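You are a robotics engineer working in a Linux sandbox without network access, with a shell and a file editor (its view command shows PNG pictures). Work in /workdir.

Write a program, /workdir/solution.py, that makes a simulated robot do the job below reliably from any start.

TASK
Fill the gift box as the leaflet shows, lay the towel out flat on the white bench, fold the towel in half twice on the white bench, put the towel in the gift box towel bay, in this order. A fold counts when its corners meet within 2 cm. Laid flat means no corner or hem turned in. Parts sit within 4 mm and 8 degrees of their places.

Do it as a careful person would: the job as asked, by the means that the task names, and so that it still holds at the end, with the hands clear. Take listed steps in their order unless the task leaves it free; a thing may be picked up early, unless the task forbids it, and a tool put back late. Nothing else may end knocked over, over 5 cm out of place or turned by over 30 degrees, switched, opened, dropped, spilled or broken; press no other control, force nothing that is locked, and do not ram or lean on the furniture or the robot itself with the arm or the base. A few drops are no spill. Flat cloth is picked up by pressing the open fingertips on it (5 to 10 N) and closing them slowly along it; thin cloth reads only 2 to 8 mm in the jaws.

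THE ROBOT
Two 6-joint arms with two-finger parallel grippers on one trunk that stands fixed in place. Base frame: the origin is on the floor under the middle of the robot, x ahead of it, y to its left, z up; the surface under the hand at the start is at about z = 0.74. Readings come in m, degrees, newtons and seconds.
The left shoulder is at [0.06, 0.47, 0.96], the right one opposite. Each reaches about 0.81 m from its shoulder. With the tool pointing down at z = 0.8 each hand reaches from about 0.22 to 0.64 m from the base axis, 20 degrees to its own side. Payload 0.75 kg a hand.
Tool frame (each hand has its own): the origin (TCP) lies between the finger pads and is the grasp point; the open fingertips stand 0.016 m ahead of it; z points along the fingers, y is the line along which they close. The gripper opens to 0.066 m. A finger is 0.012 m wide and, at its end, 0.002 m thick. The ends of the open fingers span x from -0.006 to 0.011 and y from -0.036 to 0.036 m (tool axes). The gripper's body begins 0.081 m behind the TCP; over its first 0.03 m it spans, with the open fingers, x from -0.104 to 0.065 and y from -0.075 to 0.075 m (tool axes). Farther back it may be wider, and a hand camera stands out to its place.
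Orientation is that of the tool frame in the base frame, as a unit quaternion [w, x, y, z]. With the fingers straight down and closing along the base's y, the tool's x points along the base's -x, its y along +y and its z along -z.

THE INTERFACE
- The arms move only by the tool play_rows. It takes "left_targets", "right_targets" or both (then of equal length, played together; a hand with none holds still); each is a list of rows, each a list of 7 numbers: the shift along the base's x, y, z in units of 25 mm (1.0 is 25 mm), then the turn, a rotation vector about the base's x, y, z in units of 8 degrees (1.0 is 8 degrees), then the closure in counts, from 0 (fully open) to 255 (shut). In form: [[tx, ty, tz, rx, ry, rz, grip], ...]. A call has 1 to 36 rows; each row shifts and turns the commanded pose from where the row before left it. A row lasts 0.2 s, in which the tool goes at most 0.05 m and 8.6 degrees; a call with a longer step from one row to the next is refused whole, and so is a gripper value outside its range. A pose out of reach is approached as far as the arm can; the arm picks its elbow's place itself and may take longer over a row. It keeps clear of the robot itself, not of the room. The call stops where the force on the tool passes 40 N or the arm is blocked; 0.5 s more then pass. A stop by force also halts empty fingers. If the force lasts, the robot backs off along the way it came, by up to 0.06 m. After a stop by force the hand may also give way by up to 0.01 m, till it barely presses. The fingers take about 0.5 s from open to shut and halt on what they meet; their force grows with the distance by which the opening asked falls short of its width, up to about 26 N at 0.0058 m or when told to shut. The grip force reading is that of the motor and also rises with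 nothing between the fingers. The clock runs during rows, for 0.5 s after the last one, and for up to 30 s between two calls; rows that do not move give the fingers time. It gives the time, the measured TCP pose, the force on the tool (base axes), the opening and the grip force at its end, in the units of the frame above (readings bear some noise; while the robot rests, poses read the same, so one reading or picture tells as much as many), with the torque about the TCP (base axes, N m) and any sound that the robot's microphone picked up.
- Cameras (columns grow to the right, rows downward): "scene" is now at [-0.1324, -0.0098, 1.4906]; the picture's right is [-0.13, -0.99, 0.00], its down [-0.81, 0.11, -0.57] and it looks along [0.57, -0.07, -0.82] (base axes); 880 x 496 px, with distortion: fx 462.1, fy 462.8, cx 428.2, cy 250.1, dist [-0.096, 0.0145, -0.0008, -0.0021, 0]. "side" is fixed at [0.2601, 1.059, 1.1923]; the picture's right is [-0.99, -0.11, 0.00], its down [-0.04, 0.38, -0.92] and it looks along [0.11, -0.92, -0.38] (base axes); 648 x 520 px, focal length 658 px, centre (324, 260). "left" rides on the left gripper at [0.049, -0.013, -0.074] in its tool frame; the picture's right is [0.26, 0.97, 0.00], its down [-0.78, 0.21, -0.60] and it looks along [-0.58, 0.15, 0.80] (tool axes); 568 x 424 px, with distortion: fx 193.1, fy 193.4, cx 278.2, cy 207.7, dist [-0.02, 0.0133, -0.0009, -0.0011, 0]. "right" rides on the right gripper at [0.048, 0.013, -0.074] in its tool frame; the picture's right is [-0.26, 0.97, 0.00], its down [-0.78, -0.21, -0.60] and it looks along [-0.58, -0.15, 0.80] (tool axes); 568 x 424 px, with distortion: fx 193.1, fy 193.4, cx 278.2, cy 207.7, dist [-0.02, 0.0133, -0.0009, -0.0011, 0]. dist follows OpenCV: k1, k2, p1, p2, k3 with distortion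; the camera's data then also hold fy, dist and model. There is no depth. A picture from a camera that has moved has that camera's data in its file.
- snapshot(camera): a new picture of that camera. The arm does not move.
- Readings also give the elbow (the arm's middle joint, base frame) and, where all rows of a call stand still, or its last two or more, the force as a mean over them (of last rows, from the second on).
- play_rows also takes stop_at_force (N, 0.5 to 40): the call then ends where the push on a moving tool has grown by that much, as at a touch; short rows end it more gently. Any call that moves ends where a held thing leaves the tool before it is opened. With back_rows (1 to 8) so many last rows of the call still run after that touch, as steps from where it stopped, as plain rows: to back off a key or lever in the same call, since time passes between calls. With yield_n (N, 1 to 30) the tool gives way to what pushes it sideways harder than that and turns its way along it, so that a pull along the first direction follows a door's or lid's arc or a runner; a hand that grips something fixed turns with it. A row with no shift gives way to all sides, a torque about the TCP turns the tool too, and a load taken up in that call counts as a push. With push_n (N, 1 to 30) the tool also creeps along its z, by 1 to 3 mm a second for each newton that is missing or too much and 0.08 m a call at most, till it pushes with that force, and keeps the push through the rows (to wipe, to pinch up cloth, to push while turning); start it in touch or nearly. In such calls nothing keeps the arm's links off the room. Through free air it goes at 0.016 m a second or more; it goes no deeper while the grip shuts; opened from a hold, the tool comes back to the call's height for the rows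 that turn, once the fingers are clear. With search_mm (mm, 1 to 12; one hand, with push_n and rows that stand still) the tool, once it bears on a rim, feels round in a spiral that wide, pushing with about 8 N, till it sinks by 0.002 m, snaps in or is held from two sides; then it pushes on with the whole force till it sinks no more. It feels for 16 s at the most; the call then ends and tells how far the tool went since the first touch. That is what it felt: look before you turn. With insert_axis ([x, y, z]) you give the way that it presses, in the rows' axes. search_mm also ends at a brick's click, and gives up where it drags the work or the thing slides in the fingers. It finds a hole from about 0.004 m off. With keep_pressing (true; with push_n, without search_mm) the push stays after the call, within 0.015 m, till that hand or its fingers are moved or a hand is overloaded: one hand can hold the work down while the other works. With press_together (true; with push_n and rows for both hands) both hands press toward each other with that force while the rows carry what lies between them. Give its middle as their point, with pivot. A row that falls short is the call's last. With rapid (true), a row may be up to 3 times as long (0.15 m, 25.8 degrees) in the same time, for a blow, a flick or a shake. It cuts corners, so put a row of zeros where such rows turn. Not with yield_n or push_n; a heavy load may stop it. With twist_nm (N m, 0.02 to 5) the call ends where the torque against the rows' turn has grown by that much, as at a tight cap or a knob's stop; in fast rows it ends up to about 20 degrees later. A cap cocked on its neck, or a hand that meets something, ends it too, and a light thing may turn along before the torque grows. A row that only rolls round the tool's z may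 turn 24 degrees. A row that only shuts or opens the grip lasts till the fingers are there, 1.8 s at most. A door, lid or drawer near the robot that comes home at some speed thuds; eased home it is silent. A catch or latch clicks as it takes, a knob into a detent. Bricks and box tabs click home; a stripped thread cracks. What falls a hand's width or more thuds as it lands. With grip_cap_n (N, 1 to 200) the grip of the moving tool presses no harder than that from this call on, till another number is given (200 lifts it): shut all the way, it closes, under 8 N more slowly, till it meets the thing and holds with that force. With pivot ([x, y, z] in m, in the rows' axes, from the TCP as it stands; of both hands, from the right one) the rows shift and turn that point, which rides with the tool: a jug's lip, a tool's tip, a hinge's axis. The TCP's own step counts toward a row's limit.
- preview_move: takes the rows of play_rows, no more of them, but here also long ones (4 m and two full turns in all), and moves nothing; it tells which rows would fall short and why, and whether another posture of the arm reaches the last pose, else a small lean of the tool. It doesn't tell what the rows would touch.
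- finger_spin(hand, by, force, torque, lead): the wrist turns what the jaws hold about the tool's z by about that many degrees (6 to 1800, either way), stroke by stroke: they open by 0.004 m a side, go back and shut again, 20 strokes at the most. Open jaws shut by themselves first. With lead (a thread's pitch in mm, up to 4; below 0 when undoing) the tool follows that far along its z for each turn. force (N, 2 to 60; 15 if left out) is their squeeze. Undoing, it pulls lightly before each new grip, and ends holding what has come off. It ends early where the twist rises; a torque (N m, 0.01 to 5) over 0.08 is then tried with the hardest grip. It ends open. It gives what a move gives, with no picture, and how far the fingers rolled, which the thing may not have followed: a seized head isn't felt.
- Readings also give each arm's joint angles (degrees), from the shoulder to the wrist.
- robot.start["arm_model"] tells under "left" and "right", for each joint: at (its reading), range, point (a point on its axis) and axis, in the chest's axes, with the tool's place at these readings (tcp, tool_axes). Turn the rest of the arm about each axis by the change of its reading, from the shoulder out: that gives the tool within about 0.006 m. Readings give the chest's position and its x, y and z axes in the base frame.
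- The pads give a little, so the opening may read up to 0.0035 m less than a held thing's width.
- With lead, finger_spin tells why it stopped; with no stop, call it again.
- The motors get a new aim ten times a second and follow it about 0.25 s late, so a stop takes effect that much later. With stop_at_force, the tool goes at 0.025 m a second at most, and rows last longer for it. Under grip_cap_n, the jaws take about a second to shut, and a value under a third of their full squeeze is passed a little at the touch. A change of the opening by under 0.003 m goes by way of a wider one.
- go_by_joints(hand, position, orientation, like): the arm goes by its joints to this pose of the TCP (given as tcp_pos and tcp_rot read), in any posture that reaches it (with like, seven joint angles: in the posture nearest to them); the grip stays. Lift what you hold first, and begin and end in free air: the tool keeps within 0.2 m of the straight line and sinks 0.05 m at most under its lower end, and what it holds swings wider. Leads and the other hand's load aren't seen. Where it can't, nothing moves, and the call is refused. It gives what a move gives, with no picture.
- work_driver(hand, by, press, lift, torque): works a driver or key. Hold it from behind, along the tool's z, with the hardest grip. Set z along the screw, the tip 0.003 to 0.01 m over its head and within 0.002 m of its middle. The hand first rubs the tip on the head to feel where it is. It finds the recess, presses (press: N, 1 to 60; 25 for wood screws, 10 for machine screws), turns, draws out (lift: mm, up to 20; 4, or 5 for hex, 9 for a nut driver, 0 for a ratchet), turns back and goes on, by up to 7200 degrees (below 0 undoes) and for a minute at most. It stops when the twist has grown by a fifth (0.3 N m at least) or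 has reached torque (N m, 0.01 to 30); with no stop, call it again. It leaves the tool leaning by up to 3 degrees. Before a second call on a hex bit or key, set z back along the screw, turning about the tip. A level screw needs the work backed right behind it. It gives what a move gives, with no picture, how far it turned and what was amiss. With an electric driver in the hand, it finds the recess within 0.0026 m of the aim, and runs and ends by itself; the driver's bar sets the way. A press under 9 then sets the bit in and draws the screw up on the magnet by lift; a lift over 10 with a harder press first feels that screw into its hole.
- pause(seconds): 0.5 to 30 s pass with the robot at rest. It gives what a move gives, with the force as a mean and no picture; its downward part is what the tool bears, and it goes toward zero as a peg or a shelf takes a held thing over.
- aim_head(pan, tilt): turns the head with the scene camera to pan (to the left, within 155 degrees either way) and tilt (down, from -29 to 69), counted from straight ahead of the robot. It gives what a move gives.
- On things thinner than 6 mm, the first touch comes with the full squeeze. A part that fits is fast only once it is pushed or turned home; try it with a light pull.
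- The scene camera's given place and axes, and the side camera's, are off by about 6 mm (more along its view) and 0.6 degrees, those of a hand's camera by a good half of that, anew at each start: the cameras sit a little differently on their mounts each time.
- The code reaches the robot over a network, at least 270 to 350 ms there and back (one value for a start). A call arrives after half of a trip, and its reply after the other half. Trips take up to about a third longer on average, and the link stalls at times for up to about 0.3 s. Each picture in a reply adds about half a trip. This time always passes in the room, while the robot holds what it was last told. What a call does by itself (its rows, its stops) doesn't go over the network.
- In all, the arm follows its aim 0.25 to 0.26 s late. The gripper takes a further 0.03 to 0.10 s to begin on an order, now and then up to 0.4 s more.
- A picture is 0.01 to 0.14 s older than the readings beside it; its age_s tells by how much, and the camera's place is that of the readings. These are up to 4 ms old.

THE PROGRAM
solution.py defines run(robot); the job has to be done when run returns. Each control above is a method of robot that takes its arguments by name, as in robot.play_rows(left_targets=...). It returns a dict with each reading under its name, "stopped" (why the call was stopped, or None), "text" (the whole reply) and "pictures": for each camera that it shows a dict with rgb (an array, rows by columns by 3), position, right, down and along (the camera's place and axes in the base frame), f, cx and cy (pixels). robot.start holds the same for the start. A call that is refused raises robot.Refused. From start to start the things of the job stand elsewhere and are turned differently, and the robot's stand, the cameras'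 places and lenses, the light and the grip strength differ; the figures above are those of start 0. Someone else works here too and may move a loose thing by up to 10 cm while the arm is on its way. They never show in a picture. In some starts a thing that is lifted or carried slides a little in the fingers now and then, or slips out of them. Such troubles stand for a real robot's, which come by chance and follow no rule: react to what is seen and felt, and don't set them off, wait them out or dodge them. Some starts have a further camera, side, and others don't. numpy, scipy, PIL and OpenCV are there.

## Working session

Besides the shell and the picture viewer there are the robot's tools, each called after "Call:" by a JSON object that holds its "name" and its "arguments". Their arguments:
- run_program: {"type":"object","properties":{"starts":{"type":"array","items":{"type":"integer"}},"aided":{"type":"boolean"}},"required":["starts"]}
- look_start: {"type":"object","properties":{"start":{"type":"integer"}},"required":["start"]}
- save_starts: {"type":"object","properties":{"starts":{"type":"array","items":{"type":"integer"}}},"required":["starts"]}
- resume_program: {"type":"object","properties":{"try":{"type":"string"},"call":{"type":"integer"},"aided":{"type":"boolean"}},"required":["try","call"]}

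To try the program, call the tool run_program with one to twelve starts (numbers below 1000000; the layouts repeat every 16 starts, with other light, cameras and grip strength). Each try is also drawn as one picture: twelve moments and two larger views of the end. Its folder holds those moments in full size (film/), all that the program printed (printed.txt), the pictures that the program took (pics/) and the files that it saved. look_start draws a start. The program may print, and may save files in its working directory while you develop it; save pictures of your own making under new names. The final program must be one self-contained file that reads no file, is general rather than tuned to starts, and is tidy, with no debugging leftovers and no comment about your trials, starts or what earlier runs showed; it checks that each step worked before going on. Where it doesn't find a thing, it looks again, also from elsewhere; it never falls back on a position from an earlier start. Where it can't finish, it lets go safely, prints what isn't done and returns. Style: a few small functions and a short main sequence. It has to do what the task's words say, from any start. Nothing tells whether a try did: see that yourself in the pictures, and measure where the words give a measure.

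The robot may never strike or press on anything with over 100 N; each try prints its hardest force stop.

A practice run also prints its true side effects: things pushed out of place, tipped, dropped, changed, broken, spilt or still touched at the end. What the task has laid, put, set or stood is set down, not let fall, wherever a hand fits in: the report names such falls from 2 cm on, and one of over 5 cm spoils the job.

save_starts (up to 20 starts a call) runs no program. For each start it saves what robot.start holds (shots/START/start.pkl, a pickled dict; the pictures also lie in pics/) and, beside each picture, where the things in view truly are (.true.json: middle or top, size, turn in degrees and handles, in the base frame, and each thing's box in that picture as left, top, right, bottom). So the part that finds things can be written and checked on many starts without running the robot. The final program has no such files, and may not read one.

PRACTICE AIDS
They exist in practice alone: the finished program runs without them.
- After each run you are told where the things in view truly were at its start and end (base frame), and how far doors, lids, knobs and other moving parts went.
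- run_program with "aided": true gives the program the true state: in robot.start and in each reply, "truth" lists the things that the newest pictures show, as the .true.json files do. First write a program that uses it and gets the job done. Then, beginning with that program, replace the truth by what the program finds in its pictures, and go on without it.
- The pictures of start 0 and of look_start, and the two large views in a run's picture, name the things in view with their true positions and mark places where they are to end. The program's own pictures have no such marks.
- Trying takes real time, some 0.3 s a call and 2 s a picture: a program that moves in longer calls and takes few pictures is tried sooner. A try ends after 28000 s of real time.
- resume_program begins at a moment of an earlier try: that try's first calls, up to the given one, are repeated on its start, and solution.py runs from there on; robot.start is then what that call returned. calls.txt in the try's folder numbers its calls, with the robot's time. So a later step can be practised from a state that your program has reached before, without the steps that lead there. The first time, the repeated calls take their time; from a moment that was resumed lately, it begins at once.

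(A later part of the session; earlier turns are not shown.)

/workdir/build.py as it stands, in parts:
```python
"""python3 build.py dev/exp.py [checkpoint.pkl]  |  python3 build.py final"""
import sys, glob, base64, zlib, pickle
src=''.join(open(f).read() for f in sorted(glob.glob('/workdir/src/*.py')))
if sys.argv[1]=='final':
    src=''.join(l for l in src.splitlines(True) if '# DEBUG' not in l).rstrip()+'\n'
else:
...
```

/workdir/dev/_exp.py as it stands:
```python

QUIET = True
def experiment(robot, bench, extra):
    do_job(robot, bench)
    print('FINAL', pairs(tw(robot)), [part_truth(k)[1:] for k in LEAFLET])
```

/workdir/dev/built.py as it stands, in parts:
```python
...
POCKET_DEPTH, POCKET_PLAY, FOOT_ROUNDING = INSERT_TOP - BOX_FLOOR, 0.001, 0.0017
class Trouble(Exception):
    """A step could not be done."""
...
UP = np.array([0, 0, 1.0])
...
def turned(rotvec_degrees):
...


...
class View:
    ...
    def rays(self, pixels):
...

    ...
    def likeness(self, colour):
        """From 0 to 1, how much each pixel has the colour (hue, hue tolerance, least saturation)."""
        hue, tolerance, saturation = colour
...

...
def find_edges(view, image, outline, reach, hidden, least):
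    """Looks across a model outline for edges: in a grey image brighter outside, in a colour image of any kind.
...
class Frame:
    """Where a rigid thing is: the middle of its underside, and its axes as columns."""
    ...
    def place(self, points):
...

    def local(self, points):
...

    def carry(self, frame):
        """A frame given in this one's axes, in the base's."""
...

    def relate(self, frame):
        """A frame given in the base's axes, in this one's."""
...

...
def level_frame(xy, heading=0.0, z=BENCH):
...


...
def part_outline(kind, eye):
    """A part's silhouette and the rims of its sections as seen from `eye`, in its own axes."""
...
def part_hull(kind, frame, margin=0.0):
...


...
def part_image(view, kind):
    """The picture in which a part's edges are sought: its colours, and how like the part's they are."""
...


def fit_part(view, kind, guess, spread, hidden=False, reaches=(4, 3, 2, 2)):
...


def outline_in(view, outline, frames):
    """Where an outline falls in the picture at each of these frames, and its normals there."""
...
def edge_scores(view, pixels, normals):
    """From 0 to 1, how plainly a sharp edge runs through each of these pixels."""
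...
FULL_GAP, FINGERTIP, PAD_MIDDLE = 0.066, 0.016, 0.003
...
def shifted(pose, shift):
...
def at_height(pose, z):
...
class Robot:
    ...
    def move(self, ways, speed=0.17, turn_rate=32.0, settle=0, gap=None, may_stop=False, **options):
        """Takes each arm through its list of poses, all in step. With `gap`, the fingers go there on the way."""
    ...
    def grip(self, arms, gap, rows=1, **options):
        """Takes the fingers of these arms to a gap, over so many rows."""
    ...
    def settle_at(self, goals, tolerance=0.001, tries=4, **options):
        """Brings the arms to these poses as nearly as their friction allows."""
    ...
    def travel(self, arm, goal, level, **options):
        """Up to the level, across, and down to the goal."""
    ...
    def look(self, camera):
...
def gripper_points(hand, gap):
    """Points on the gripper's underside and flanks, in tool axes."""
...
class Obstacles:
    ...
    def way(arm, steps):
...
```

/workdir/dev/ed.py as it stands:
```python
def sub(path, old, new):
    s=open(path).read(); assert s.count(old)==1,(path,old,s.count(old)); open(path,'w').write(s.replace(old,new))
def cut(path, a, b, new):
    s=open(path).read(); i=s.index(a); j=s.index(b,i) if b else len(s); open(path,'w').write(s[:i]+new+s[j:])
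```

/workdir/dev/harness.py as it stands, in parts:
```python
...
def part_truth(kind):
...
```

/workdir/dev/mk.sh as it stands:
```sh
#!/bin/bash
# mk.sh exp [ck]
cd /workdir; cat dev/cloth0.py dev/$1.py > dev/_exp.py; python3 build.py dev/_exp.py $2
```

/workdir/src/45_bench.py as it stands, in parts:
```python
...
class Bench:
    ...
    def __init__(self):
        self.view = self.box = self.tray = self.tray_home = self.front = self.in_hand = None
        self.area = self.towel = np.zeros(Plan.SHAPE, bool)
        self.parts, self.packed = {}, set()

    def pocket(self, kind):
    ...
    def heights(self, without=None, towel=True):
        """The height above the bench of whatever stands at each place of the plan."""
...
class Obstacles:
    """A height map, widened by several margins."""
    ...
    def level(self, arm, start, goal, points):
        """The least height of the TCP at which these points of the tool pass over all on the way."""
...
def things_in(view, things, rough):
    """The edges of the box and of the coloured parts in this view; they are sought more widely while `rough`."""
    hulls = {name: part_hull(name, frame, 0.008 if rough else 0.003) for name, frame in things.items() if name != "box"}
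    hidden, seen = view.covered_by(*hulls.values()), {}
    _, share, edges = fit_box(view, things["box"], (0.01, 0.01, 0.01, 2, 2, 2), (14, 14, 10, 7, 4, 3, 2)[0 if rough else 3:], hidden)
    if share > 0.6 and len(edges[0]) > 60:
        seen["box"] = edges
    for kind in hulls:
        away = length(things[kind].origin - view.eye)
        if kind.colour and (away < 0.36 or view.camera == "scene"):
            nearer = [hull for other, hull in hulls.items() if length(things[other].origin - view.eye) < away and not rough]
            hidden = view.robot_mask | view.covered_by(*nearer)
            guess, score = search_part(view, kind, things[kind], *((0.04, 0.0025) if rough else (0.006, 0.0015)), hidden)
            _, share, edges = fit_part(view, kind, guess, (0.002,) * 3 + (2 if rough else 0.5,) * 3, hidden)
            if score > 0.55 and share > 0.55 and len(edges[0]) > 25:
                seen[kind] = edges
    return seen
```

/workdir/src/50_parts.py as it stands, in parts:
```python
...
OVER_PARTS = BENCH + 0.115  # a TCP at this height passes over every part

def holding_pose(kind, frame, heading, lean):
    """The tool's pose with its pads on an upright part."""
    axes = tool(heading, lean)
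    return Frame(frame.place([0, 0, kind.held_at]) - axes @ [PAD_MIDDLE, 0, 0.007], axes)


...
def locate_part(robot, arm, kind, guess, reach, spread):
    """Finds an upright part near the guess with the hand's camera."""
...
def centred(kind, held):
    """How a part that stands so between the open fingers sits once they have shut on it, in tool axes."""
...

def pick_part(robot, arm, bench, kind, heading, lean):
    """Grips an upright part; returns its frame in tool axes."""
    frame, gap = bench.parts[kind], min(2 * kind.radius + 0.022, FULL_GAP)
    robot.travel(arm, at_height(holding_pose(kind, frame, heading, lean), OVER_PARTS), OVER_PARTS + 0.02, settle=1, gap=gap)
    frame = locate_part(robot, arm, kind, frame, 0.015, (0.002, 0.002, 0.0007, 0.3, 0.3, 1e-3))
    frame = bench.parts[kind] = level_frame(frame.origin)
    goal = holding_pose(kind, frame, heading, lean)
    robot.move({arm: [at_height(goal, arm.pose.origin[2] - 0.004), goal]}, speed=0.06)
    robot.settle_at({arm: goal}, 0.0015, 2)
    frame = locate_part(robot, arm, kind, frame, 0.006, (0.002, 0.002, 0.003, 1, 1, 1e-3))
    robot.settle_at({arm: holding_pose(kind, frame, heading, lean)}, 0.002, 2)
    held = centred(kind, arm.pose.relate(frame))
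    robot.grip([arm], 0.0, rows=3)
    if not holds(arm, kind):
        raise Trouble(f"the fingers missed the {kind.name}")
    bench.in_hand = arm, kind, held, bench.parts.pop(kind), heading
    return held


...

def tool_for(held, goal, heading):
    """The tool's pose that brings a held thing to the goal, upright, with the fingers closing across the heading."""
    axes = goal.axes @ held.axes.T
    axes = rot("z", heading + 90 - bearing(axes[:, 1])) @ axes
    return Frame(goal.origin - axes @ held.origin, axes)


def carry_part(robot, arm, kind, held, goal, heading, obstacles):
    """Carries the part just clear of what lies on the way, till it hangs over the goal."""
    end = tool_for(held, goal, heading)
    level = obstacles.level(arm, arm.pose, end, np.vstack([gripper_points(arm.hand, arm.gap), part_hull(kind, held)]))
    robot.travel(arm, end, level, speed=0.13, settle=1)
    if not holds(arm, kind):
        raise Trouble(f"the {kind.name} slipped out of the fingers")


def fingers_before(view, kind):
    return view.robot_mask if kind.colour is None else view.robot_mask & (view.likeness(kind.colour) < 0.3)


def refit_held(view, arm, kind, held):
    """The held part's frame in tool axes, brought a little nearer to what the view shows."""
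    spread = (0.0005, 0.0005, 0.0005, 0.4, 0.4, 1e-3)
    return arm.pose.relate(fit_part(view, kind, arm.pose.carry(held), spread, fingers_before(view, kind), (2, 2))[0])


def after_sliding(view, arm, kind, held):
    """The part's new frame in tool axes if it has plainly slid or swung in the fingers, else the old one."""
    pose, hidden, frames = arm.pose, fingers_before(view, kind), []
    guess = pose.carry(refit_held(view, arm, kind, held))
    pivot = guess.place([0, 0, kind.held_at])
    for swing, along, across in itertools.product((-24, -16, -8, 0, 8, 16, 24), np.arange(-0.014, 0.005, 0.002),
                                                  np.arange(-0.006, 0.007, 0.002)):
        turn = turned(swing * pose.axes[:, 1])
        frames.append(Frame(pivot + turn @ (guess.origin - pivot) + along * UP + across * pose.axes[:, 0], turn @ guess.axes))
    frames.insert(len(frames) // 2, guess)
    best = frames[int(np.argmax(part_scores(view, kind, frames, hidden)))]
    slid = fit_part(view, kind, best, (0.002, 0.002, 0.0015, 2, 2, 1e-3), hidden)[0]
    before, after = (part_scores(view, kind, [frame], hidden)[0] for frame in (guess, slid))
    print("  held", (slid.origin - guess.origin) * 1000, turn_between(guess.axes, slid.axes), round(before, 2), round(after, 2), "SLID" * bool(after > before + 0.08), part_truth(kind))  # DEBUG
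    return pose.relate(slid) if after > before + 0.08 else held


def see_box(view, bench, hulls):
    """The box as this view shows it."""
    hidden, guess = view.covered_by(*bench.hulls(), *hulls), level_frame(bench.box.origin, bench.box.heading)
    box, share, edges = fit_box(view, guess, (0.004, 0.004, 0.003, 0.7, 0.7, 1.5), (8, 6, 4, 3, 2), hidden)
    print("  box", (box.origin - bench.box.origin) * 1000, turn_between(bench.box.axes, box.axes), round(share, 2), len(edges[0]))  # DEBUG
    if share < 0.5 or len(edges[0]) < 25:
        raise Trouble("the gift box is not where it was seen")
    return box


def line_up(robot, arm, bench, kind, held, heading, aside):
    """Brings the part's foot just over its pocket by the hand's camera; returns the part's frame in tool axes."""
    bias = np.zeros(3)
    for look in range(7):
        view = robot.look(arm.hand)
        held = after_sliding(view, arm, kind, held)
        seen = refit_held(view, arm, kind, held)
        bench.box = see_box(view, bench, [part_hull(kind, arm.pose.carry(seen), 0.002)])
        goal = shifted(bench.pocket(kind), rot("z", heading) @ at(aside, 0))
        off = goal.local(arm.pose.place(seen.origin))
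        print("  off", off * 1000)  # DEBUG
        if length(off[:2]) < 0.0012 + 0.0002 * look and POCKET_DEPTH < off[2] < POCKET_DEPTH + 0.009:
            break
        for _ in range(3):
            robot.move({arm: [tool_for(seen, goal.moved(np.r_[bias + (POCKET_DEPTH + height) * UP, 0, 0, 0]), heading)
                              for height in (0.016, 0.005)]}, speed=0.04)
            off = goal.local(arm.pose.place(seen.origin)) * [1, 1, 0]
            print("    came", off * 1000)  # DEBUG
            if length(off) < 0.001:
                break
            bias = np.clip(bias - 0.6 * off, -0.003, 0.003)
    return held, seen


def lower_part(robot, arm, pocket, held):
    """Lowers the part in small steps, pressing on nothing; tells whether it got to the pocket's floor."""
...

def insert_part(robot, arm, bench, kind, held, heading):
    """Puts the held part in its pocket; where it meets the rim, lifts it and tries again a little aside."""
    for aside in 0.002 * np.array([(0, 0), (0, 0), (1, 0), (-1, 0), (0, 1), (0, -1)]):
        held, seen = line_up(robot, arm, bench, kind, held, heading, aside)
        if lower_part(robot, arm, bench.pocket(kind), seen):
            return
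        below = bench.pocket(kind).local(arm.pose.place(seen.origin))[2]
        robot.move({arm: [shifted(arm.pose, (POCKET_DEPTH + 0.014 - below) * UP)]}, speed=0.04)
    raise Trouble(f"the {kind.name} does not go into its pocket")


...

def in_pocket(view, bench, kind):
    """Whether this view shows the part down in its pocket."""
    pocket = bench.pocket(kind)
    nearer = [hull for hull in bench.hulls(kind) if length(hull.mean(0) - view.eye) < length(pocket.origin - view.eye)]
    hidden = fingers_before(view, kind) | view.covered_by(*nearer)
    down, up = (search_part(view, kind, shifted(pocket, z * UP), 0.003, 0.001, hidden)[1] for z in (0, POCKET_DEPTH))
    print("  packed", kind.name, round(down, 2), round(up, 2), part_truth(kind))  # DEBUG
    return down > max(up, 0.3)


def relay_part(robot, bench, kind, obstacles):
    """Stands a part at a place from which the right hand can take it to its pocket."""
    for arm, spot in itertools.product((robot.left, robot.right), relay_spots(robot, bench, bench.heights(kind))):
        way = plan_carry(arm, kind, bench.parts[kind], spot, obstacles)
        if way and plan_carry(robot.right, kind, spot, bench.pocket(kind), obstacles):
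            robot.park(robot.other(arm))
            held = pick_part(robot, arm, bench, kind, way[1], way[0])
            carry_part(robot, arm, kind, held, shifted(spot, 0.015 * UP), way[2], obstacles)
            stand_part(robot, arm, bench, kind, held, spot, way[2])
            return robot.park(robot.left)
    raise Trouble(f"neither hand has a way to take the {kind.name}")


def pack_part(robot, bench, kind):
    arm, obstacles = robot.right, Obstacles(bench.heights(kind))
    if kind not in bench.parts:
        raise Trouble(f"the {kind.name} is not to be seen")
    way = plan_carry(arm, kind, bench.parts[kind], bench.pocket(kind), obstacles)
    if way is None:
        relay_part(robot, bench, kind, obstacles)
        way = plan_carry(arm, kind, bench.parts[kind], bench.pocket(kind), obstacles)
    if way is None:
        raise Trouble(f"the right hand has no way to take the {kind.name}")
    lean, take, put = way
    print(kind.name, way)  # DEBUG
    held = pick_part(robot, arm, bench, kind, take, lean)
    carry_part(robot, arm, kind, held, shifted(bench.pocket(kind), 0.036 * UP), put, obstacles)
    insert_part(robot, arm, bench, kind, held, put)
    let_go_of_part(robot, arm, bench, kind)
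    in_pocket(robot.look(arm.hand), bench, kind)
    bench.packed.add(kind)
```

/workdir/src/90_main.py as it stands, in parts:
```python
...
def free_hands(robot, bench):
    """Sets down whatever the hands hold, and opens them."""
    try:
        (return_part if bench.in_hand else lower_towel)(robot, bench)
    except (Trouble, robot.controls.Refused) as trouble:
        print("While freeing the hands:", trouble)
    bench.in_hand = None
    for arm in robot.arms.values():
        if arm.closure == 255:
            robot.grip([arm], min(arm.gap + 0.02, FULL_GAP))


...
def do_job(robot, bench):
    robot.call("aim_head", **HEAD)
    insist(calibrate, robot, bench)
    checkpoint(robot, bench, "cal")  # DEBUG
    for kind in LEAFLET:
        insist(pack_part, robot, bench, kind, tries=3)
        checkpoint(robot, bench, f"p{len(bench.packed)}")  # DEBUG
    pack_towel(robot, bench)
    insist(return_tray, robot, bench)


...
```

```bash
cd /workdir; cp -r src src_041; PYTHONPATH=dev python3 - <<'E'
from ed import *
P='src/50_parts.py'
sub(P,'''

def holding_pose(kind''','''SLIDES = np.array(list(itertools.product(np.arange(-24, 24.1, 1.5), np.arange(-0.02, 0.0051, 0.001))))  # degrees, m


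@dataclass
class Hold:
    """A part in the fingers: its frame in tool axes, its edges as they first showed, and where and how it was taken."""
    arm: Arm
    kind: Kind
    frame: Frame
    home: Frame
    heading: float
    edges: tuple = None

    def check(self):
        if not -0.005 < self.arm.gap - 2 * self.kind.radius < 0.002:
            raise Trouble(f"the {self.kind.name} is not in the fingers")


def holding_pose(kind''')
cut(P,'def pick_part(','def tool_for(','''def fingers_before(view, kind):
    return view.robot_mask if kind.colour is None else view.robot_mask & (view.likeness(kind.colour) < 0.3)


def refit_held(view, hold):
    """The held part's frame in tool axes, brought a little nearer to what the view shows."""
    pose, spread = hold.arm.pose, (0.0005, 0.0005, 0.0005, 0.4, 0.4, 1e-3)
    return pose.relate(fit_part(view, hold.kind, pose.carry(hold.frame), spread, fingers_before(view, hold.kind), (2, 2))[0])


def trace_edges(view, hold):
    """Notes where the held part's edges show, so that a later view can tell whether it has slid."""
    hold.frame = refit_held(view, hold)
    frame = hold.arm.pose.carry(hold.frame)
    points, tangents, outward = part_outline(hold.kind, frame.local(view.eye))
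    outline = frame.place(points), tangents @ frame.axes.T, outward @ frame.axes.T
    edges, _, good = find_edges(view, part_image(view, hold.kind), outline, 5, fingers_before(view, hold.kind), 0.025)
    seen = view.eye + view.rays(edges) * np.linalg.norm(outline[0] - view.eye, axis=1, keepdims=True)
    if good.sum() > 10:
        hold.edges = frame.local(seen)[good], tangents[good], outward[good]
    print("  traced", good.sum(), part_truth(hold.kind))  # DEBUG


def follow_slide(view, hold):
    """Corrects the held part's frame if it has plainly slid or swung in the fingers."""
    if hold.edges is None:
        return
    pose, frames = hold.arm.pose, []
    before = pose.carry(hold.frame)
    pivot = before.place([0, 0, hold.kind.held_at])
    for swing, slide in SLIDES:
        turn = turned(swing * pose.axes[:, 1])
        frames.append(Frame(pivot + turn @ (before.origin - pivot) + slide * UP, turn @ before.axes))
    size = np.abs(SLIDES) @ (0.003, 4)
    scores = edge_scores(view, *outline_in(view, hold.edges, frames)).mean(1) - size
    print("  held", SLIDES[np.argmax(scores)], scores.max().round(2), scores[size < 0.011].max().round(2), "SLID" * bool(scores.max() > scores[size < 0.011].max() + 0.08), part_truth(hold.kind))  # DEBUG
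    if scores.max() > scores[size < 0.011].max() + 0.08:
        hold.frame = pose.relate(frames[np.argmax(scores)])


def pick_part(robot, arm, bench, kind, heading, lean):
    """Grips an upright part."""
    frame, gap = bench.parts[kind], min(2 * kind.radius + 0.022, FULL_GAP)
    robot.travel(arm, at_height(holding_pose(kind, frame, heading, lean), OVER_PARTS), OVER_PARTS + 0.02, settle=1, gap=gap)
    frame = locate_part(robot, arm, kind, frame, 0.015, (0.002, 0.002, 0.0007, 0.3, 0.3, 1e-3))
    frame = bench.parts[kind] = level_frame(frame.origin)
    goal = holding_pose(kind, frame, heading, lean)
    robot.move({arm: [at_height(goal, arm.pose.origin[2] - 0.004), goal]}, speed=0.06)
    robot.settle_at({arm: goal}, 0.0015, 2)
    frame = locate_part(robot, arm, kind, frame, 0.006, (0.002, 0.002, 0.003, 1, 1, 1e-3))
    robot.settle_at({arm: holding_pose(kind, frame, heading, lean)}, 0.002, 2)
    hold = Hold(arm, kind, centred(kind, arm.pose.relate(frame)), bench.parts[kind], heading)
    robot.grip([arm], 0.0, rows=3)
    hold.check()
    bench.hold = hold
    del bench.parts[kind]
    trace_edges(robot.look(arm.hand), hold)
    return hold


''')
cut(P,'def carry_part(','def see_box(','''def carry_part(robot, hold, goal, heading, obstacles):
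    """Carries the part just clear of what lies on the way, till it hangs over the goal."""
    arm, end = hold.arm, tool_for(hold.frame, goal, heading)
    points = np.vstack([gripper_points(arm.hand, arm.gap), part_hull(hold.kind, hold.frame)])
    robot.travel(arm, end, obstacles.level(arm, arm.pose, end, points), speed=0.13, settle=1)
    hold.check()


''')
sub(P,'len(edges[0]) < 25:','len(edges[0]) < 14:')
sub(P,'''def line_up(robot, arm, bench, kind, held, heading, aside):
    """Brings the part's foot just over its pocket by the hand's camera; returns the part's frame in tool axes."""
    bias = np.zeros(3)''','''def line_up(robot, bench, hold, heading, aside):
    """Brings the part's foot just over its pocket by the hand's camera; returns the part's frame in tool axes."""
    arm, kind, bias = hold.arm, hold.kind, np.zeros(3)''')
sub(P,'''        held = after_sliding(view, arm, kind, held)
        seen = refit_held(view, arm, kind, held)
''','''        follow_slide(view, hold)
        seen = refit_held(view, hold)
''')
sub(P,'    return held, seen\n','    return seen\n')
cut(P,'def insert_part(','def in_pocket(','''def insert_part(robot, bench, hold, heading):
    """Puts the held part in its pocket; where it meets the rim, lifts it and tries again a little aside."""
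    arm, kind = hold.arm, hold.kind
    for aside in 0.002 * np.array([(0, 0), (0, 0), (1, 0), (-1, 0), (0, 1), (0, -1)]):
        seen = line_up(robot, bench, hold, heading, aside)
        if lower_part(robot, arm, bench.pocket(kind), seen):
            return hold.check()
        below = bench.pocket(kind).local(arm.pose.place(seen.origin))[2]
        robot.move({arm: [shifted(arm.pose, (POCKET_DEPTH + 0.014 - below) * UP)]}, speed=0.04)
    raise Trouble(f"the {kind.name} does not go into its pocket")


def let_go_of_part(robot, bench):
    hold, bench.hold = bench.hold, None
    robot.grip([hold.arm], 2 * hold.kind.radius + 0.008)
    robot.move({hold.arm: [at_height(hold.arm.pose, OVER_PARTS)]}, speed=0.1)


def stand_part(robot, bench, spot, heading):
    """Carries the held part to a spot on the bench and sets it down."""
    hold, arm = bench.hold, bench.hold.arm
    carry_part(robot, hold, shifted(spot, 0.018 * UP), heading, Obstacles(bench.heights()))
    follow_slide(robot.look(arm.hand), hold)
    for height, speed in ((0.006, 0.04), (-0.001, 0.03), (-0.001, 0.03)):
        robot.move({arm: [tool_for(hold.frame, shifted(spot, height * UP), heading)]}, speed=speed)
    bench.parts[hold.kind] = level_frame(arm.pose.place(hold.frame.origin))
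    let_go_of_part(robot, bench)


def return_part(robot, bench):
    """Stands the part that is still in the fingers back where it was taken from."""
    bench.hold.check()
    stand_part(robot, bench, bench.hold.home, bench.hold.heading)


''')
sub(P,'''            held = pick_part(robot, arm, bench, kind, way[1], way[0])
            carry_part(robot, arm, kind, held, shifted(spot, 0.015 * UP), way[2], obstacles)
            stand_part(robot, arm, bench, kind, held, spot, way[2])
''','''            pick_part(robot, arm, bench, kind, way[1], way[0])
            stand_part(robot, bench, spot, way[2])
''')
sub(P,'''    held = pick_part(robot, arm, bench, kind, take, lean)
    carry_part(robot, arm, kind, held, shifted(bench.pocket(kind), 0.036 * UP), put, obstacles)
    insert_part(robot, arm, bench, kind, held, put)
    let_go_of_part(robot, arm, bench, kind)
''','''    hold = pick_part(robot, arm, bench, kind, take, lean)
    carry_part(robot, hold, shifted(bench.pocket(kind), 0.036 * UP), put, obstacles)
    insert_part(robot, bench, hold, put)
    let_go_of_part(robot, bench)
''')
sub('src/90_main.py','bench.in_hand else','bench.hold else'); sub('src/90_main.py','bench.in_hand = None','bench.hold = None')
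sub('src/90_main.py',', kind, tries=3)',', kind)')
sub('src/45_bench.py','self.in_hand','self.hold')
E
grep -n "in_hand\|holds(" src/*; cat dev/harness.py; cat dev/mock.py; cat dev/lib.py | head -60
```

```text
import pickle as _pk, time as _tm, traceback as _tb
np.set_printoptions(precision=3, suppress=True, linewidth=170)
class Rec:
    """dev proxy: counts calls, logs replies"""
    def __init__(s, r, n=0):
        s.r, s.start, s.n, s.log, s.Refused, s.t0, s.last, s.truth = r, r.start, n, [], r.Refused, _tm.time(), r.start, {}
        s.time = r.start.get('time_s', 0); s.note(r.start)
    def note(s, o):
        for t in o.get('truth') or []: s.truth[t['name']] = t
    def near(s, p):
        c = np.array(s.truth.get('towel', {}).get('own_corners', []))
        if not len(c) or p is None: return ''
        k = int(np.argmin(np.linalg.norm(c - p, axis=1))); return f'corner {k} off {((p - c[k]) * 1000).round()} (z {c[:, 2]})'
    def __getattr__(s, name):
        def f(**a):
            o = getattr(s.r, name)(**a); s.n += 1; s.note(o)
            if 'time_s' in o: s.last = o; s.time = o['time_s']
            if o.get('stopped'): print('   [call', s.n, 'stopped:', o['stopped'][:90], ']')
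            s.log.append((s.n, name, a, {k: ({c: {x: y for x, y in p.items() if x != 'rgb'} for c, p in v.items()} if k == 'pictures' else v) for k, v in o.items()}))
            return o
        return f
_look = Robot.look
_views = []
def _look2(self, camera):
    v = _look(self, camera); c = self.controls
    cv2.imwrite(f'v{c.n:04d}_{camera}.png', v.rgb[:, :, ::-1])
    _views.append(dict(n=c.n, camera=camera, eye=v.eye, axes=v.axes, lens=v.lens, dist=v.dist, given=v.given, joints=v.joints, truth=dict(c.truth),
                       pose={h: (a.pose.origin, a.pose.axes, a.gap) for h, a in self.arms.items()}))
    print(f'   [{c.n} {camera}]')
    return v
Robot.look = _look2
def checkpoint(robot, bench, name, extra=None):
    fr = lambda f: None if f is None else (f.origin, f.axes)
    st = dict(n=robot.controls.n, head=robot.head_error, arms={h: (a.offsets, a.mount, a.aim, a.closure) for h, a in robot.arms.items()},
              bench={k: (('F', fr(v)) if isinstance(v, Frame) else v) for k, v in vars(bench).items() if k not in ('parts', 'packed', 'view', 'in_hand')},
              parts={k.name: fr(f) for k, f in bench.parts.items()}, packed=[k.name for k in bench.packed], extra=extra)
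    _pk.dump(st, open(f'ck_{name}.pkl', 'wb')); print(f'== checkpoint {name} call {robot.controls.n} t={robot.controls.time} real={_tm.time()-robot.controls.t0:.0f}')
def restore(controls, st):
    robot, bench = Robot(Rec(controls, st['n'])), Bench(); K = {k.name: k for k in LEAFLET}
    robot.head_error = st['head']
    for h, v in st['arms'].items(): a = robot.arms[h]; a.offsets, a.mount, a.aim, a.closure = v; a.aim = None if a.aim is None or np.abs(a.aim).max() < 3 else a.aim
    for k, v in st['bench'].items(): setattr(bench, k, Frame(*v[1]) if isinstance(v, tuple) and v and isinstance(v[0], str) and v[0] == 'F' else v)
    if isinstance(bench.tray, np.ndarray): bench.tray = None
    bench.parts = {K[n]: Frame(*f) for n, f in st['parts'].items()}; bench.packed = {K[n] for n in st['packed']}
    return robot, bench
def run(controls):
    if STATE:
        import base64, zlib
        st = _pk.loads(zlib.decompress(base64.b64decode(STATE))); robot, bench = restore(controls, st); extra = st['extra']
    else:
        robot, bench, extra = Robot(Rec(controls)), Bench(), None
    try: experiment(robot, bench, extra)
    except Exception: print('\n'.join(l for l in _tb.format_exc().splitlines() if '^^' not in l and '~~' not in l)[-600:])
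    _pk.dump(robot.controls.log, open('log.pkl', 'wb')); _pk.dump(_views, open('views.pkl', 'wb'))
    print(f'end t={robot.controls.time} real={_tm.time()-robot.controls.t0:.0f}')
    if QUIET: print('\n' * 1 + ' ' * 3000)
_REC = []
_init = Rec.__init__
def _init2(s, *a): _init(s, *a); _REC[:] = [s]
Rec.__init__ = _init2
def robot_truth():
    t = _REC[0].truth.get('towel', {}); return np.array(t.get('own_corners', [])).round(3).tolist(), t.get('lies_open')
def tw(robot, cam='scene'):
    v = robot.look(cam); t = robot.controls.truth.get('towel', {})
    print('   towel', *robot_truth(), 'gaps', robot.left.gap, robot.right.gap)
    return np.array(t.get('own_corners', []))
def pairs(c):
    return 'pairs ' + str({f'{i}{j}': ((c[i] - c[j]) * 1000).round().tolist() for i in range(len(c)) for j in range(i) if np.linalg.norm(c[i] - c[j]) < 0.1})
def part_truth(kind):
    T = _REC[0].truth; t, b = T.get(kind.name), T.get('gift box')
    if not t or not b: return ''
    box = level_frame(b['centre'], b['yaw']); return 'truth', ((box.local(np.array(t['centre'])) - at(kind.pocket, BOX_FLOOR + kind.height / 2)) * 1000).round(1), t.get('tilt')
from lib import *
import built
built.robot_truth=lambda:''; built.part_truth=lambda k:''; built.tw=lambda *a:np.zeros((0,3)); built.pairs=lambda c:''; built.checkpoint=lambda *a:None
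class Mock:
    class Refused(Exception): pass
    def __init__(s):
        s.p={h:[PARKED[h].origin.copy(),PARKED[h].axes.copy(),0.066] for h in SIDE}; s.held=0.003; s.start=s.reply(); s.n=0; s.rows=0
    def near(s,p): return ''
    def reply(s):
        o={'stopped':None}
        for h,(p,r,g) in s.p.items():
            q=inverse(h,p,r); a=Arm.__new__(Arm); a.hand=h; q=q+a.softness(q)[0]; p,r=forward(h,q)
            x,y,z,w=Rotation.from_matrix(r).as_quat()
            o.update({h+'_tcp_pos':p,h+'_tcp_rot':[w,x,y,z],h+'_joint angles':np.insert(q,2,0),h+'_finger_gap':g,h+'_force':[0,0,10]})
        return o
    def play_rows(s,**a):
        s.n+=1
        for h in SIDE:
            for t in a.get(h+'_targets',[]):
                assert length(np.array(t[:3]))<=2 and length(np.array(t[3:6]))*8<=8.6 and 0<=t[6]<=255,(h,t); s.rows+=1
                s.p[h]=[s.p[h][0]+np.array(t[:3])*0.025,turned(np.array(t[3:6])*8)@s.p[h][1],max(s.held,0.066*(1-t[6]/255))]
            assert len(a.get(h+'_targets',[]))<=36
        return s.reply()
import glob, sys, types, json, pickle
sys.path.insert(0,'/workdir/dev')
import util
from util import load, truth, save, grid
_src=''.join(open(f).read() for f in sorted(glob.glob('/workdir/src/*.py')))
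open('/workdir/dev/built.py','w').write(_src)
from built import *
np.set_printoptions(precision=3,suppress=True,linewidth=170)
NAMES={'blue':'shampoo bottle','green':'body wash bottle','pink':'lotion bottle','yellow':'bath oil bottle','purple':'bath salt jar','white':'hand cream jar','orange':'candle tin'}
def scene_pic(i): return load(sorted(glob.glob(f'/workdir/runs/003_start{i}/pics/*scene.png'))[1])
K={k.name:k for k in LEAFLET}
def views(run):
    out={}
    for d in pickle.load(open(f'/workdir/runs/{run}/views.pkl','rb')):
        v=View.__new__(View); v.rgb=cv2.imread(f"/workdir/runs/{run}/v{d['n']:04d}_{d['camera']}.png")[:,:,::-1].copy()
        v.eye,v.axes,v.lens,v.dist,v.given,v.joints,v.camera=d['eye'],d['axes'],d['lens'],d['dist'],d['given'],d['joints'],d['camera']
        v.truth=d['truth']; v.pose={h:Frame(p[0],p[1]) for h,p in d['pose'].items()}; v.gap={h:p[2] for h,p in d['pose'].items()}
        out[d['n']]=v
    return out
def zoom(view,centre,half,scale,marks=()):
    x,y=int(centre[0])-half,int(centre[1])-half
    M=np.array([[scale,0,-(x-0.5)*scale-0.5],[0,scale,-(y-0.5)*scale-0.5]],float)
    im=cv2.warpAffine(view.rgb,M,(2*half*scale,2*half*scale),flags=cv2.INTER_CUBIC)
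    for px,col in marks:
        for p in np.reshape(px,(-1,2)):
            q=M@[p[0],p[1],1]
            if np.abs(q).max()<9999: cv2.circle(im,(int(round(q[0])),int(round(q[1]))),1,col,-1)
    return im
```

```bash
cd /workdir; sed -i "s/'in_hand'/'hold'/" dev/harness.py; dev/mk.sh e_all; cd dev; python3 t25.py 2>&1 | tail -8
```

```text
  tip [0.37 0.06 1.18] 
  took 0 0.235 30 [ 68.279   2.232 101.771  74.298 -47.769 -69.7  ] 0.003
  tip [0.37 0.06 1.18] 
  tip [0.37 0.06 1.18] 
  widths [np.float32(0.0), np.float32(0.0)]
  tip [0.37 0.06 1.18] 
  tip [0.37 0.06 1.18] 
  took 0.003 0.231 -30 [ 38.09    2.701 100.377 -74.863 -47.007  70.715] 0.003
```

Call:
{"name": "run_program", "arguments": {"starts": [19,21,26,13,14,15], "aided": true}}

```text
start 19: the program ran to its end; ended at 253 s after 162 calls; force stops 0; side effects: none; picture: runs/042_start19/film.png
truly, at the start (base frame, m): gift box middle [0.526, -0.361, 0.758], turned -174.0 degrees; shampoo bottle middle [0.416, 0.224, 0.781], turned -71.0 degrees; body wash bottle middle [0.585, 0.011, 0.781], turned -83.0 degrees; lotion bottle middle [0.522, -0.015, 0.781], turned -150.0 degrees; bath oil bottle middle [0.322, -0.064, 0.781], turned 6.0 degrees; bath salt jar middle [0.324, -0.164, 0.766], turned 79.0 degrees; hand cream jar middle [0.659, 0.201, 0.763], turned 84.0 degrees; candle tin middle [0.41, 0.145, 0.761], turned -14.0 degrees; towel middle [0.456, 0.381, 0.772], its own corners [[0.357, 0.392, 0.747], [0.449, 0.438, 0.747], [0.592, 0.332, 0.743], [0.472, 0.443, 0.764]], 24% lying open; white bench top [0.59, 0.02, 0.74], turned -90.0 degrees; gift box towel bay top [0.595, -0.354, 0.744], turned -174.0 degrees
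truly, at the end (base frame, m): gift box middle [0.526, -0.361, 0.758], turned -174.0 degrees; shampoo bottle middle [0.416, 0.224, 0.781], turned -71.0 degrees; body wash bottle middle [0.352, 0.011, 0.755], turned -120.0 degrees; lotion bottle middle [0.522, -0.016, 0.781], turned -150.0 degrees; bath oil bottle middle [0.322, -0.064, 0.781], turned 6.0 degrees; bath salt jar middle [0.324, -0.164, 0.766], turned 79.0 degrees; hand cream jar middle [0.659, 0.201, 0.763], turned 84.0 degrees; candle tin middle [0.41, 0.145, 0.761], turned -14.0 degrees; towel middle [0.456, 0.381, 0.772], its own corners [[0.357, 0.392, 0.747], [0.449, 0.438, 0.747], [0.592, 0.332, 0.743], [0.472, 0.443, 0.764]], 24% lying open; white bench top [0.59, 0.02, 0.74], turned -90.0 degrees; gift box towel bay top [0.595, -0.354, 0.744], turned -174.0 degrees; towel tray middle [0.439, 0.439, 0.751], turned -112.0 degrees

start 21: the program ran to its end; ended at 1189 s after 614 calls; force stops 0; side effects: gift tray was pushed out of place; picture: runs/042_start21/film.png
truly, at the start (base frame, m): gift box middle [0.491, -0.3, 0.758], turned 21.0 degrees; shampoo bottle middle [0.418, 0.005, 0.781], turned 144.0 degrees; body wash bottle middle [0.616, 0.056, 0.781], turned 147.0 degrees; lotion bottle middle [0.551, -0.005, 0.781], turned 95.0 degrees; bath oil bottle middle [0.272, 0.232, 0.781], turned -179.0 degrees; bath salt jar middle [0.324, 0.124, 0.766], turned -22.0 degrees; hand cream jar middle [0.348, 0.018, 0.763], turned -163.0 degrees; candle tin middle [0.447, 0.201, 0.761], turned -114.0 degrees; towel middle [0.455, 0.381, 0.77], its own corners [[0.334, 0.455, 0.746], [0.449, 0.441, 0.748], [0.587, 0.32, 0.747], [0.494, 0.451, 0.747]], 25%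 lying open; white bench top [0.59, 0.02, 0.74], turned -90.0 degrees; gift box towel bay top [0.425, -0.325, 0.744], turned 21.0 degrees; towel tray middle [0.507, 0.41, 0.751], turned -83.0 degrees
truly, at the end (base frame, m): gift box middle [0.489, -0.301, 0.758], turned 21.0 degrees; shampoo bottle middle [0.577, -0.168, 0.785], turned 75.0 degrees; body wash bottle middle [0.6, -0.223, 0.785], turned 84.0 degrees; lotion bottle middle [0.622, -0.281, 0.785], turned 71.0 degrees; bath oil bottle middle [0.644, -0.34, 0.785], turned 111.0 degrees; bath salt jar middle [0.517, -0.199, 0.77], turned -58.0 degrees; hand cream jar middle [0.547, -0.277, 0.767], turned 159.0 degrees; candle tin middle [0.578, -0.358, 0.765], turned 126.0 degrees; towel middle [0.383, 0.149, 0.752], its own corners [[0.429, 0.042, 0.748], [0.43, 0.049, 0.743], [0.426, 0.043, 0.766], [0.427, 0.029, 0.755]], 27% lying open; white bench top [0.59, 0.02, 0.74], turned -90.0 degrees; gift box towel bay top [0.424, -0.327, 0.744], turned 21.0 degrees; grey lead middle [0.385, -0.805, 0.743]; grey plug middle [0.523, -0.759, 0.746], turned -90.0 degrees; grey plug middle [0.523, -0.851, 0.746], turned -90.0 degrees

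start 26: the program ran to its end; ended at 992 s after 483 calls; force stops 0; side effects: gift tray was pushed out of place; picture: runs/042_start26/film.png
truly, at the start (base frame, m): gift box middle [0.449, -0.406, 0.758], turned 175.0 degrees; shampoo bottle middle [0.286, -0.063, 0.781], turned 10.0 degrees; body wash bottle middle [0.521, -0.009, 0.781], turned -41.0 degrees; lotion bottle middle [0.273, -0.156, 0.781], turned 34.0 degrees; bath oil bottle middle [0.387, 0.043, 0.781], turned -135.0 degrees; bath salt jar middle [0.504, -0.139, 0.766], turned -103.0 degrees; hand cream jar middle [0.598, -0.099, 0.763], turned -148.0 degrees; candle tin middle [0.6, 0.024, 0.761], turned 15.0 degrees; towel middle [0.405, 0.233, 0.772], its own corners [[0.308, 0.242, 0.747], [0.397, 0.288, 0.747], [0.551, 0.183, 0.767], [0.419, 0.294, 0.761]], 23% lying open; white bench top [0.54, -0.13, 0.74], turned -90.0 degrees; gift box towel bay top [0.519, -0.412, 0.744], turned 175.0 degrees; towel tray middle [0.421, 0.268, 0.751], turned -78.0 degrees; leaflet middle [0.742, -0.298, 0.873], turned -91.0 degrees
truly, at the end (base frame, m): gift box middle [0.448, -0.41, 0.758], turned 177.0 degrees; shampoo bottle middle [0.313, -0.496, 0.785], turned -54.0 degrees; body wash bottle middle [0.316, -0.434, 0.785], turned -77.0 degrees; lotion bottle middle [0.321, -0.372, 0.785], turned 29.0 degrees; bath oil bottle middle [0.324, -0.311, 0.785], turned -162.0 degrees; bath salt jar middle [0.382, -0.49, 0.77], turned -143.0 degrees; hand cream jar middle [0.388, -0.407, 0.767], turned 173.0 degrees; candle tin middle [0.391, -0.323, 0.765], turned -52.0 degrees; towel middle [0.381, 0.137, 0.746], its own corners [[0.422, -0.088, 0.753], [0.427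, -0.078, 0.743], [0.438, 0.355, 0.743], [0.454, 0.348, 0.749]], 52% lying open; white bench top [0.54, -0.13, 0.74], turned -90.0 degrees; gift box towel bay top [0.518, -0.413, 0.744], turned 177.0 degrees; towel tray middle [0.752, 0.35, 0.751], turned -91.0 degrees; leaflet middle [0.742, -0.298, 0.873], turned -91.0 degrees

start 13: the program ran to its end; ended at 233 s after 134 calls; force stops 0; side effects: none; picture: runs/042_start13/film.png
truly, at the start (base frame, m): gift box middle [0.491, -0.385, 0.758], turned -161.0 degrees; shampoo bottle middle [0.375, -0.043, 0.781], turned -165.0 degrees; body wash bottle middle [0.398, 0.143, 0.781], turned 106.0 degrees; lotion bottle middle [0.285, 0.003, 0.781], turned 41.0 degrees; bath oil bottle middle [0.493, 0.068, 0.781], turned 70.0 degrees; bath salt jar middle [0.5, -0.019, 0.766], turned -146.0 degrees; hand cream jar middle [0.399, -0.107, 0.763], turned -63.0 degrees; candle tin middle [0.298, 0.095, 0.761], turned 108.0 degrees; towel middle [0.457, 0.33, 0.77], its own corners [[0.358, 0.34, 0.747], [0.448, 0.388, 0.747], [0.595, 0.273, 0.747], [0.471, 0.393, 0.766]], 23% lying open; white bench top [0.59, -0.03, 0.74], turned -90.0 degrees; gift box towel bay top [0.557, -0.363, 0.744], turned -161.0 degrees; towel tray middle [0.482, 0.356, 0.751], turned -86.0 degrees
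truly, at the end (base frame, m): gift box middle [0.486, -0.387, 0.758], turned -160.0 degrees; shampoo bottle middle [0.394, -0.518, 0.785], turned 115.0 degrees; body wash bottle middle [0.374, -0.46, 0.785], turned 49.0 degrees; lotion bottle middle [0.354, -0.401, 0.785], turned -63.0 degrees; bath oil bottle middle [0.328, -0.351, 0.787], turned 47.0 degrees; bath salt jar middle [0.5, -0.019, 0.766], turned -146.0 degrees; hand cream jar middle [0.399, -0.107, 0.763], turned -63.0 degrees; candle tin middle [0.298, 0.095, 0.761], turned 108.0 degrees; towel middle [0.457, 0.33, 0.77], its own corners [[0.358, 0.34, 0.747], [0.448, 0.388, 0.747], [0.595, 0.273, 0.747], [0.471, 0.393, 0.766]], 23% lying open; white bench top [0.59, -0.03, 0.74], turned -90.0 degrees; gift box towel bay top [0.552, -0.363, 0.744], turned -160.0 degrees; grey lead middle [0.385, -0.855, 0.743]; grey plug middle [0.523, -0.809, 0.746], turned -90.0 degrees; towel tray middle [0.482, 0.356, 0.751], turned -86.0 degrees

start 14: the program ran to its end; ended at 1149 s after 578 calls; force stops 0; side effects: gift tray was pushed out of place; picture: runs/042_start14/film.png
truly, at the start (base frame, m): gift box middle [0.531, -0.286, 0.758], turned -18.0 degrees; shampoo bottle middle [0.46, 0.252, 0.781], turned 139.0 degrees; body wash bottle middle [0.512, 0.173, 0.781], turned 85.0 degrees; lotion bottle middle [0.522, 0.225, 0.781], turned -102.0 degrees; bath oil bottle middle [0.34, -0.057, 0.781], turned -89.0 degrees; bath salt jar middle [0.448, -0.004, 0.766], turned 85.0 degrees; hand cream jar middle [0.661, 0.121, 0.763], turned -97.0 degrees; candle tin middle [0.575, 0.044, 0.761], turned -2.0 degrees; towel middle [0.509, 0.432, 0.772], its own corners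 [[0.408, 0.442, 0.747], [0.498, 0.489, 0.747], [0.637, 0.375, 0.754], [0.53, 0.492, 0.761]], 22% lying open; white bench top [0.64, 0.07, 0.74], turned -90.0 degrees; gift box towel bay top [0.465, -0.264, 0.744], turned -18.0 degrees; towel tray middle [0.502, 0.478, 0.751], turned -96.0 degrees
truly, at the end (base frame, m): gift box middle [0.53, -0.287, 0.758], turned -18.0 degrees; shampoo bottle middle [0.682, -0.24, 0.785], turned 102.0 degrees; body wash bottle middle [0.664, -0.298, 0.785], turned 58.0 degrees; lotion bottle middle [0.644, -0.358, 0.785], turned -140.0 degrees; bath oil bottle middle [0.624, -0.416, 0.785], turned -140.0 degrees; bath salt jar middle [0.617, -0.225, 0.77], turned 58.0 degrees; hand cream jar middle [0.588, -0.307, 0.767], turned -175.0 degrees; candle tin middle [0.561, -0.387, 0.765], turned -88.0 degrees; towel middle [0.397, 0.128, 0.752], its own corners [[0.459, 0.028, 0.748], [0.458, 0.031, 0.743], [0.454, 0.033, 0.763], [0.466, 0.026, 0.758]], 26% lying open; white bench top [0.64, 0.07, 0.74], turned -90.0 degrees; gift box towel bay top [0.463, -0.265, 0.744], turned -18.0 degrees; grey lead middle [0.434, -0.755, 0.743]; grey plug middle [0.573, -0.709, 0.746], turned -90.0 degrees

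start 15: the program ran to its end; ended at 1378 s after 790 calls; force stops 0; side effects: gift tray was pushed out of place; picture: runs/042_start15/film.png
truly, at the start (base frame, m): gift box middle [0.534, -0.25, 0.758], turned -174.0 degrees; shampoo bottle middle [0.442, -0.035, 0.781], turned -96.0 degrees; body wash bottle middle [0.367, 0.15, 0.781], turned 53.0 degrees; lotion bottle middle [0.384, 0.313, 0.781], turned 81.0 degrees; bath oil bottle middle [0.65, 0.134, 0.781], turned -140.0 degrees; bath salt jar middle [0.515, 0.25, 0.766], turned -63.0 degrees; hand cream jar middle [0.571, -0.049, 0.763], turned 137.0 degrees; candle tin middle [0.536, 0.033, 0.761], turned -44.0 degrees; towel middle [0.508, 0.431, 0.774], its own corners [[0.396, 0.506, 0.747], [0.499, 0.485, 0.748], [0.646, 0.379, 0.75], [0.53, 0.494, 0.754]], 23% lying open; white bench top [0.64, 0.07, 0.74], turned -90.0 degrees; gift box towel bay top [0.604, -0.243, 0.744], turned -174.0 degrees
truly, at the end (base frame, m): gift box middle [0.527, -0.26, 0.758], turned -172.0 degrees; shampoo bottle middle [0.411, -0.37, 0.785], turned -89.0 degrees; body wash bottle middle [0.403, -0.306, 0.785], turned 18.0 degrees; lotion bottle middle [0.395, -0.245, 0.785], turned 48.0 degrees; bath oil bottle middle [0.385, -0.186, 0.785], turned 177.0 degrees; bath salt jar middle [0.478, -0.353, 0.77], turned -137.0 degrees; hand cream jar middle [0.465, -0.267, 0.767], turned 104.0 degrees; candle tin middle [0.456, -0.184, 0.765], turned 76.0 degrees; towel middle [0.41, 0.149, 0.742], its own corners [[0.491, -0.087, 0.75], [0.274, -0.036, 0.699], [0.315, 0.38, 0.743], [0.568, 0.343, 0.743]], 97% lying open; white bench top [0.64, 0.07, 0.74], turned -90.0 degrees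; gift box towel bay top [0.597, -0.251, 0.744], turned -172.0 degrees
```

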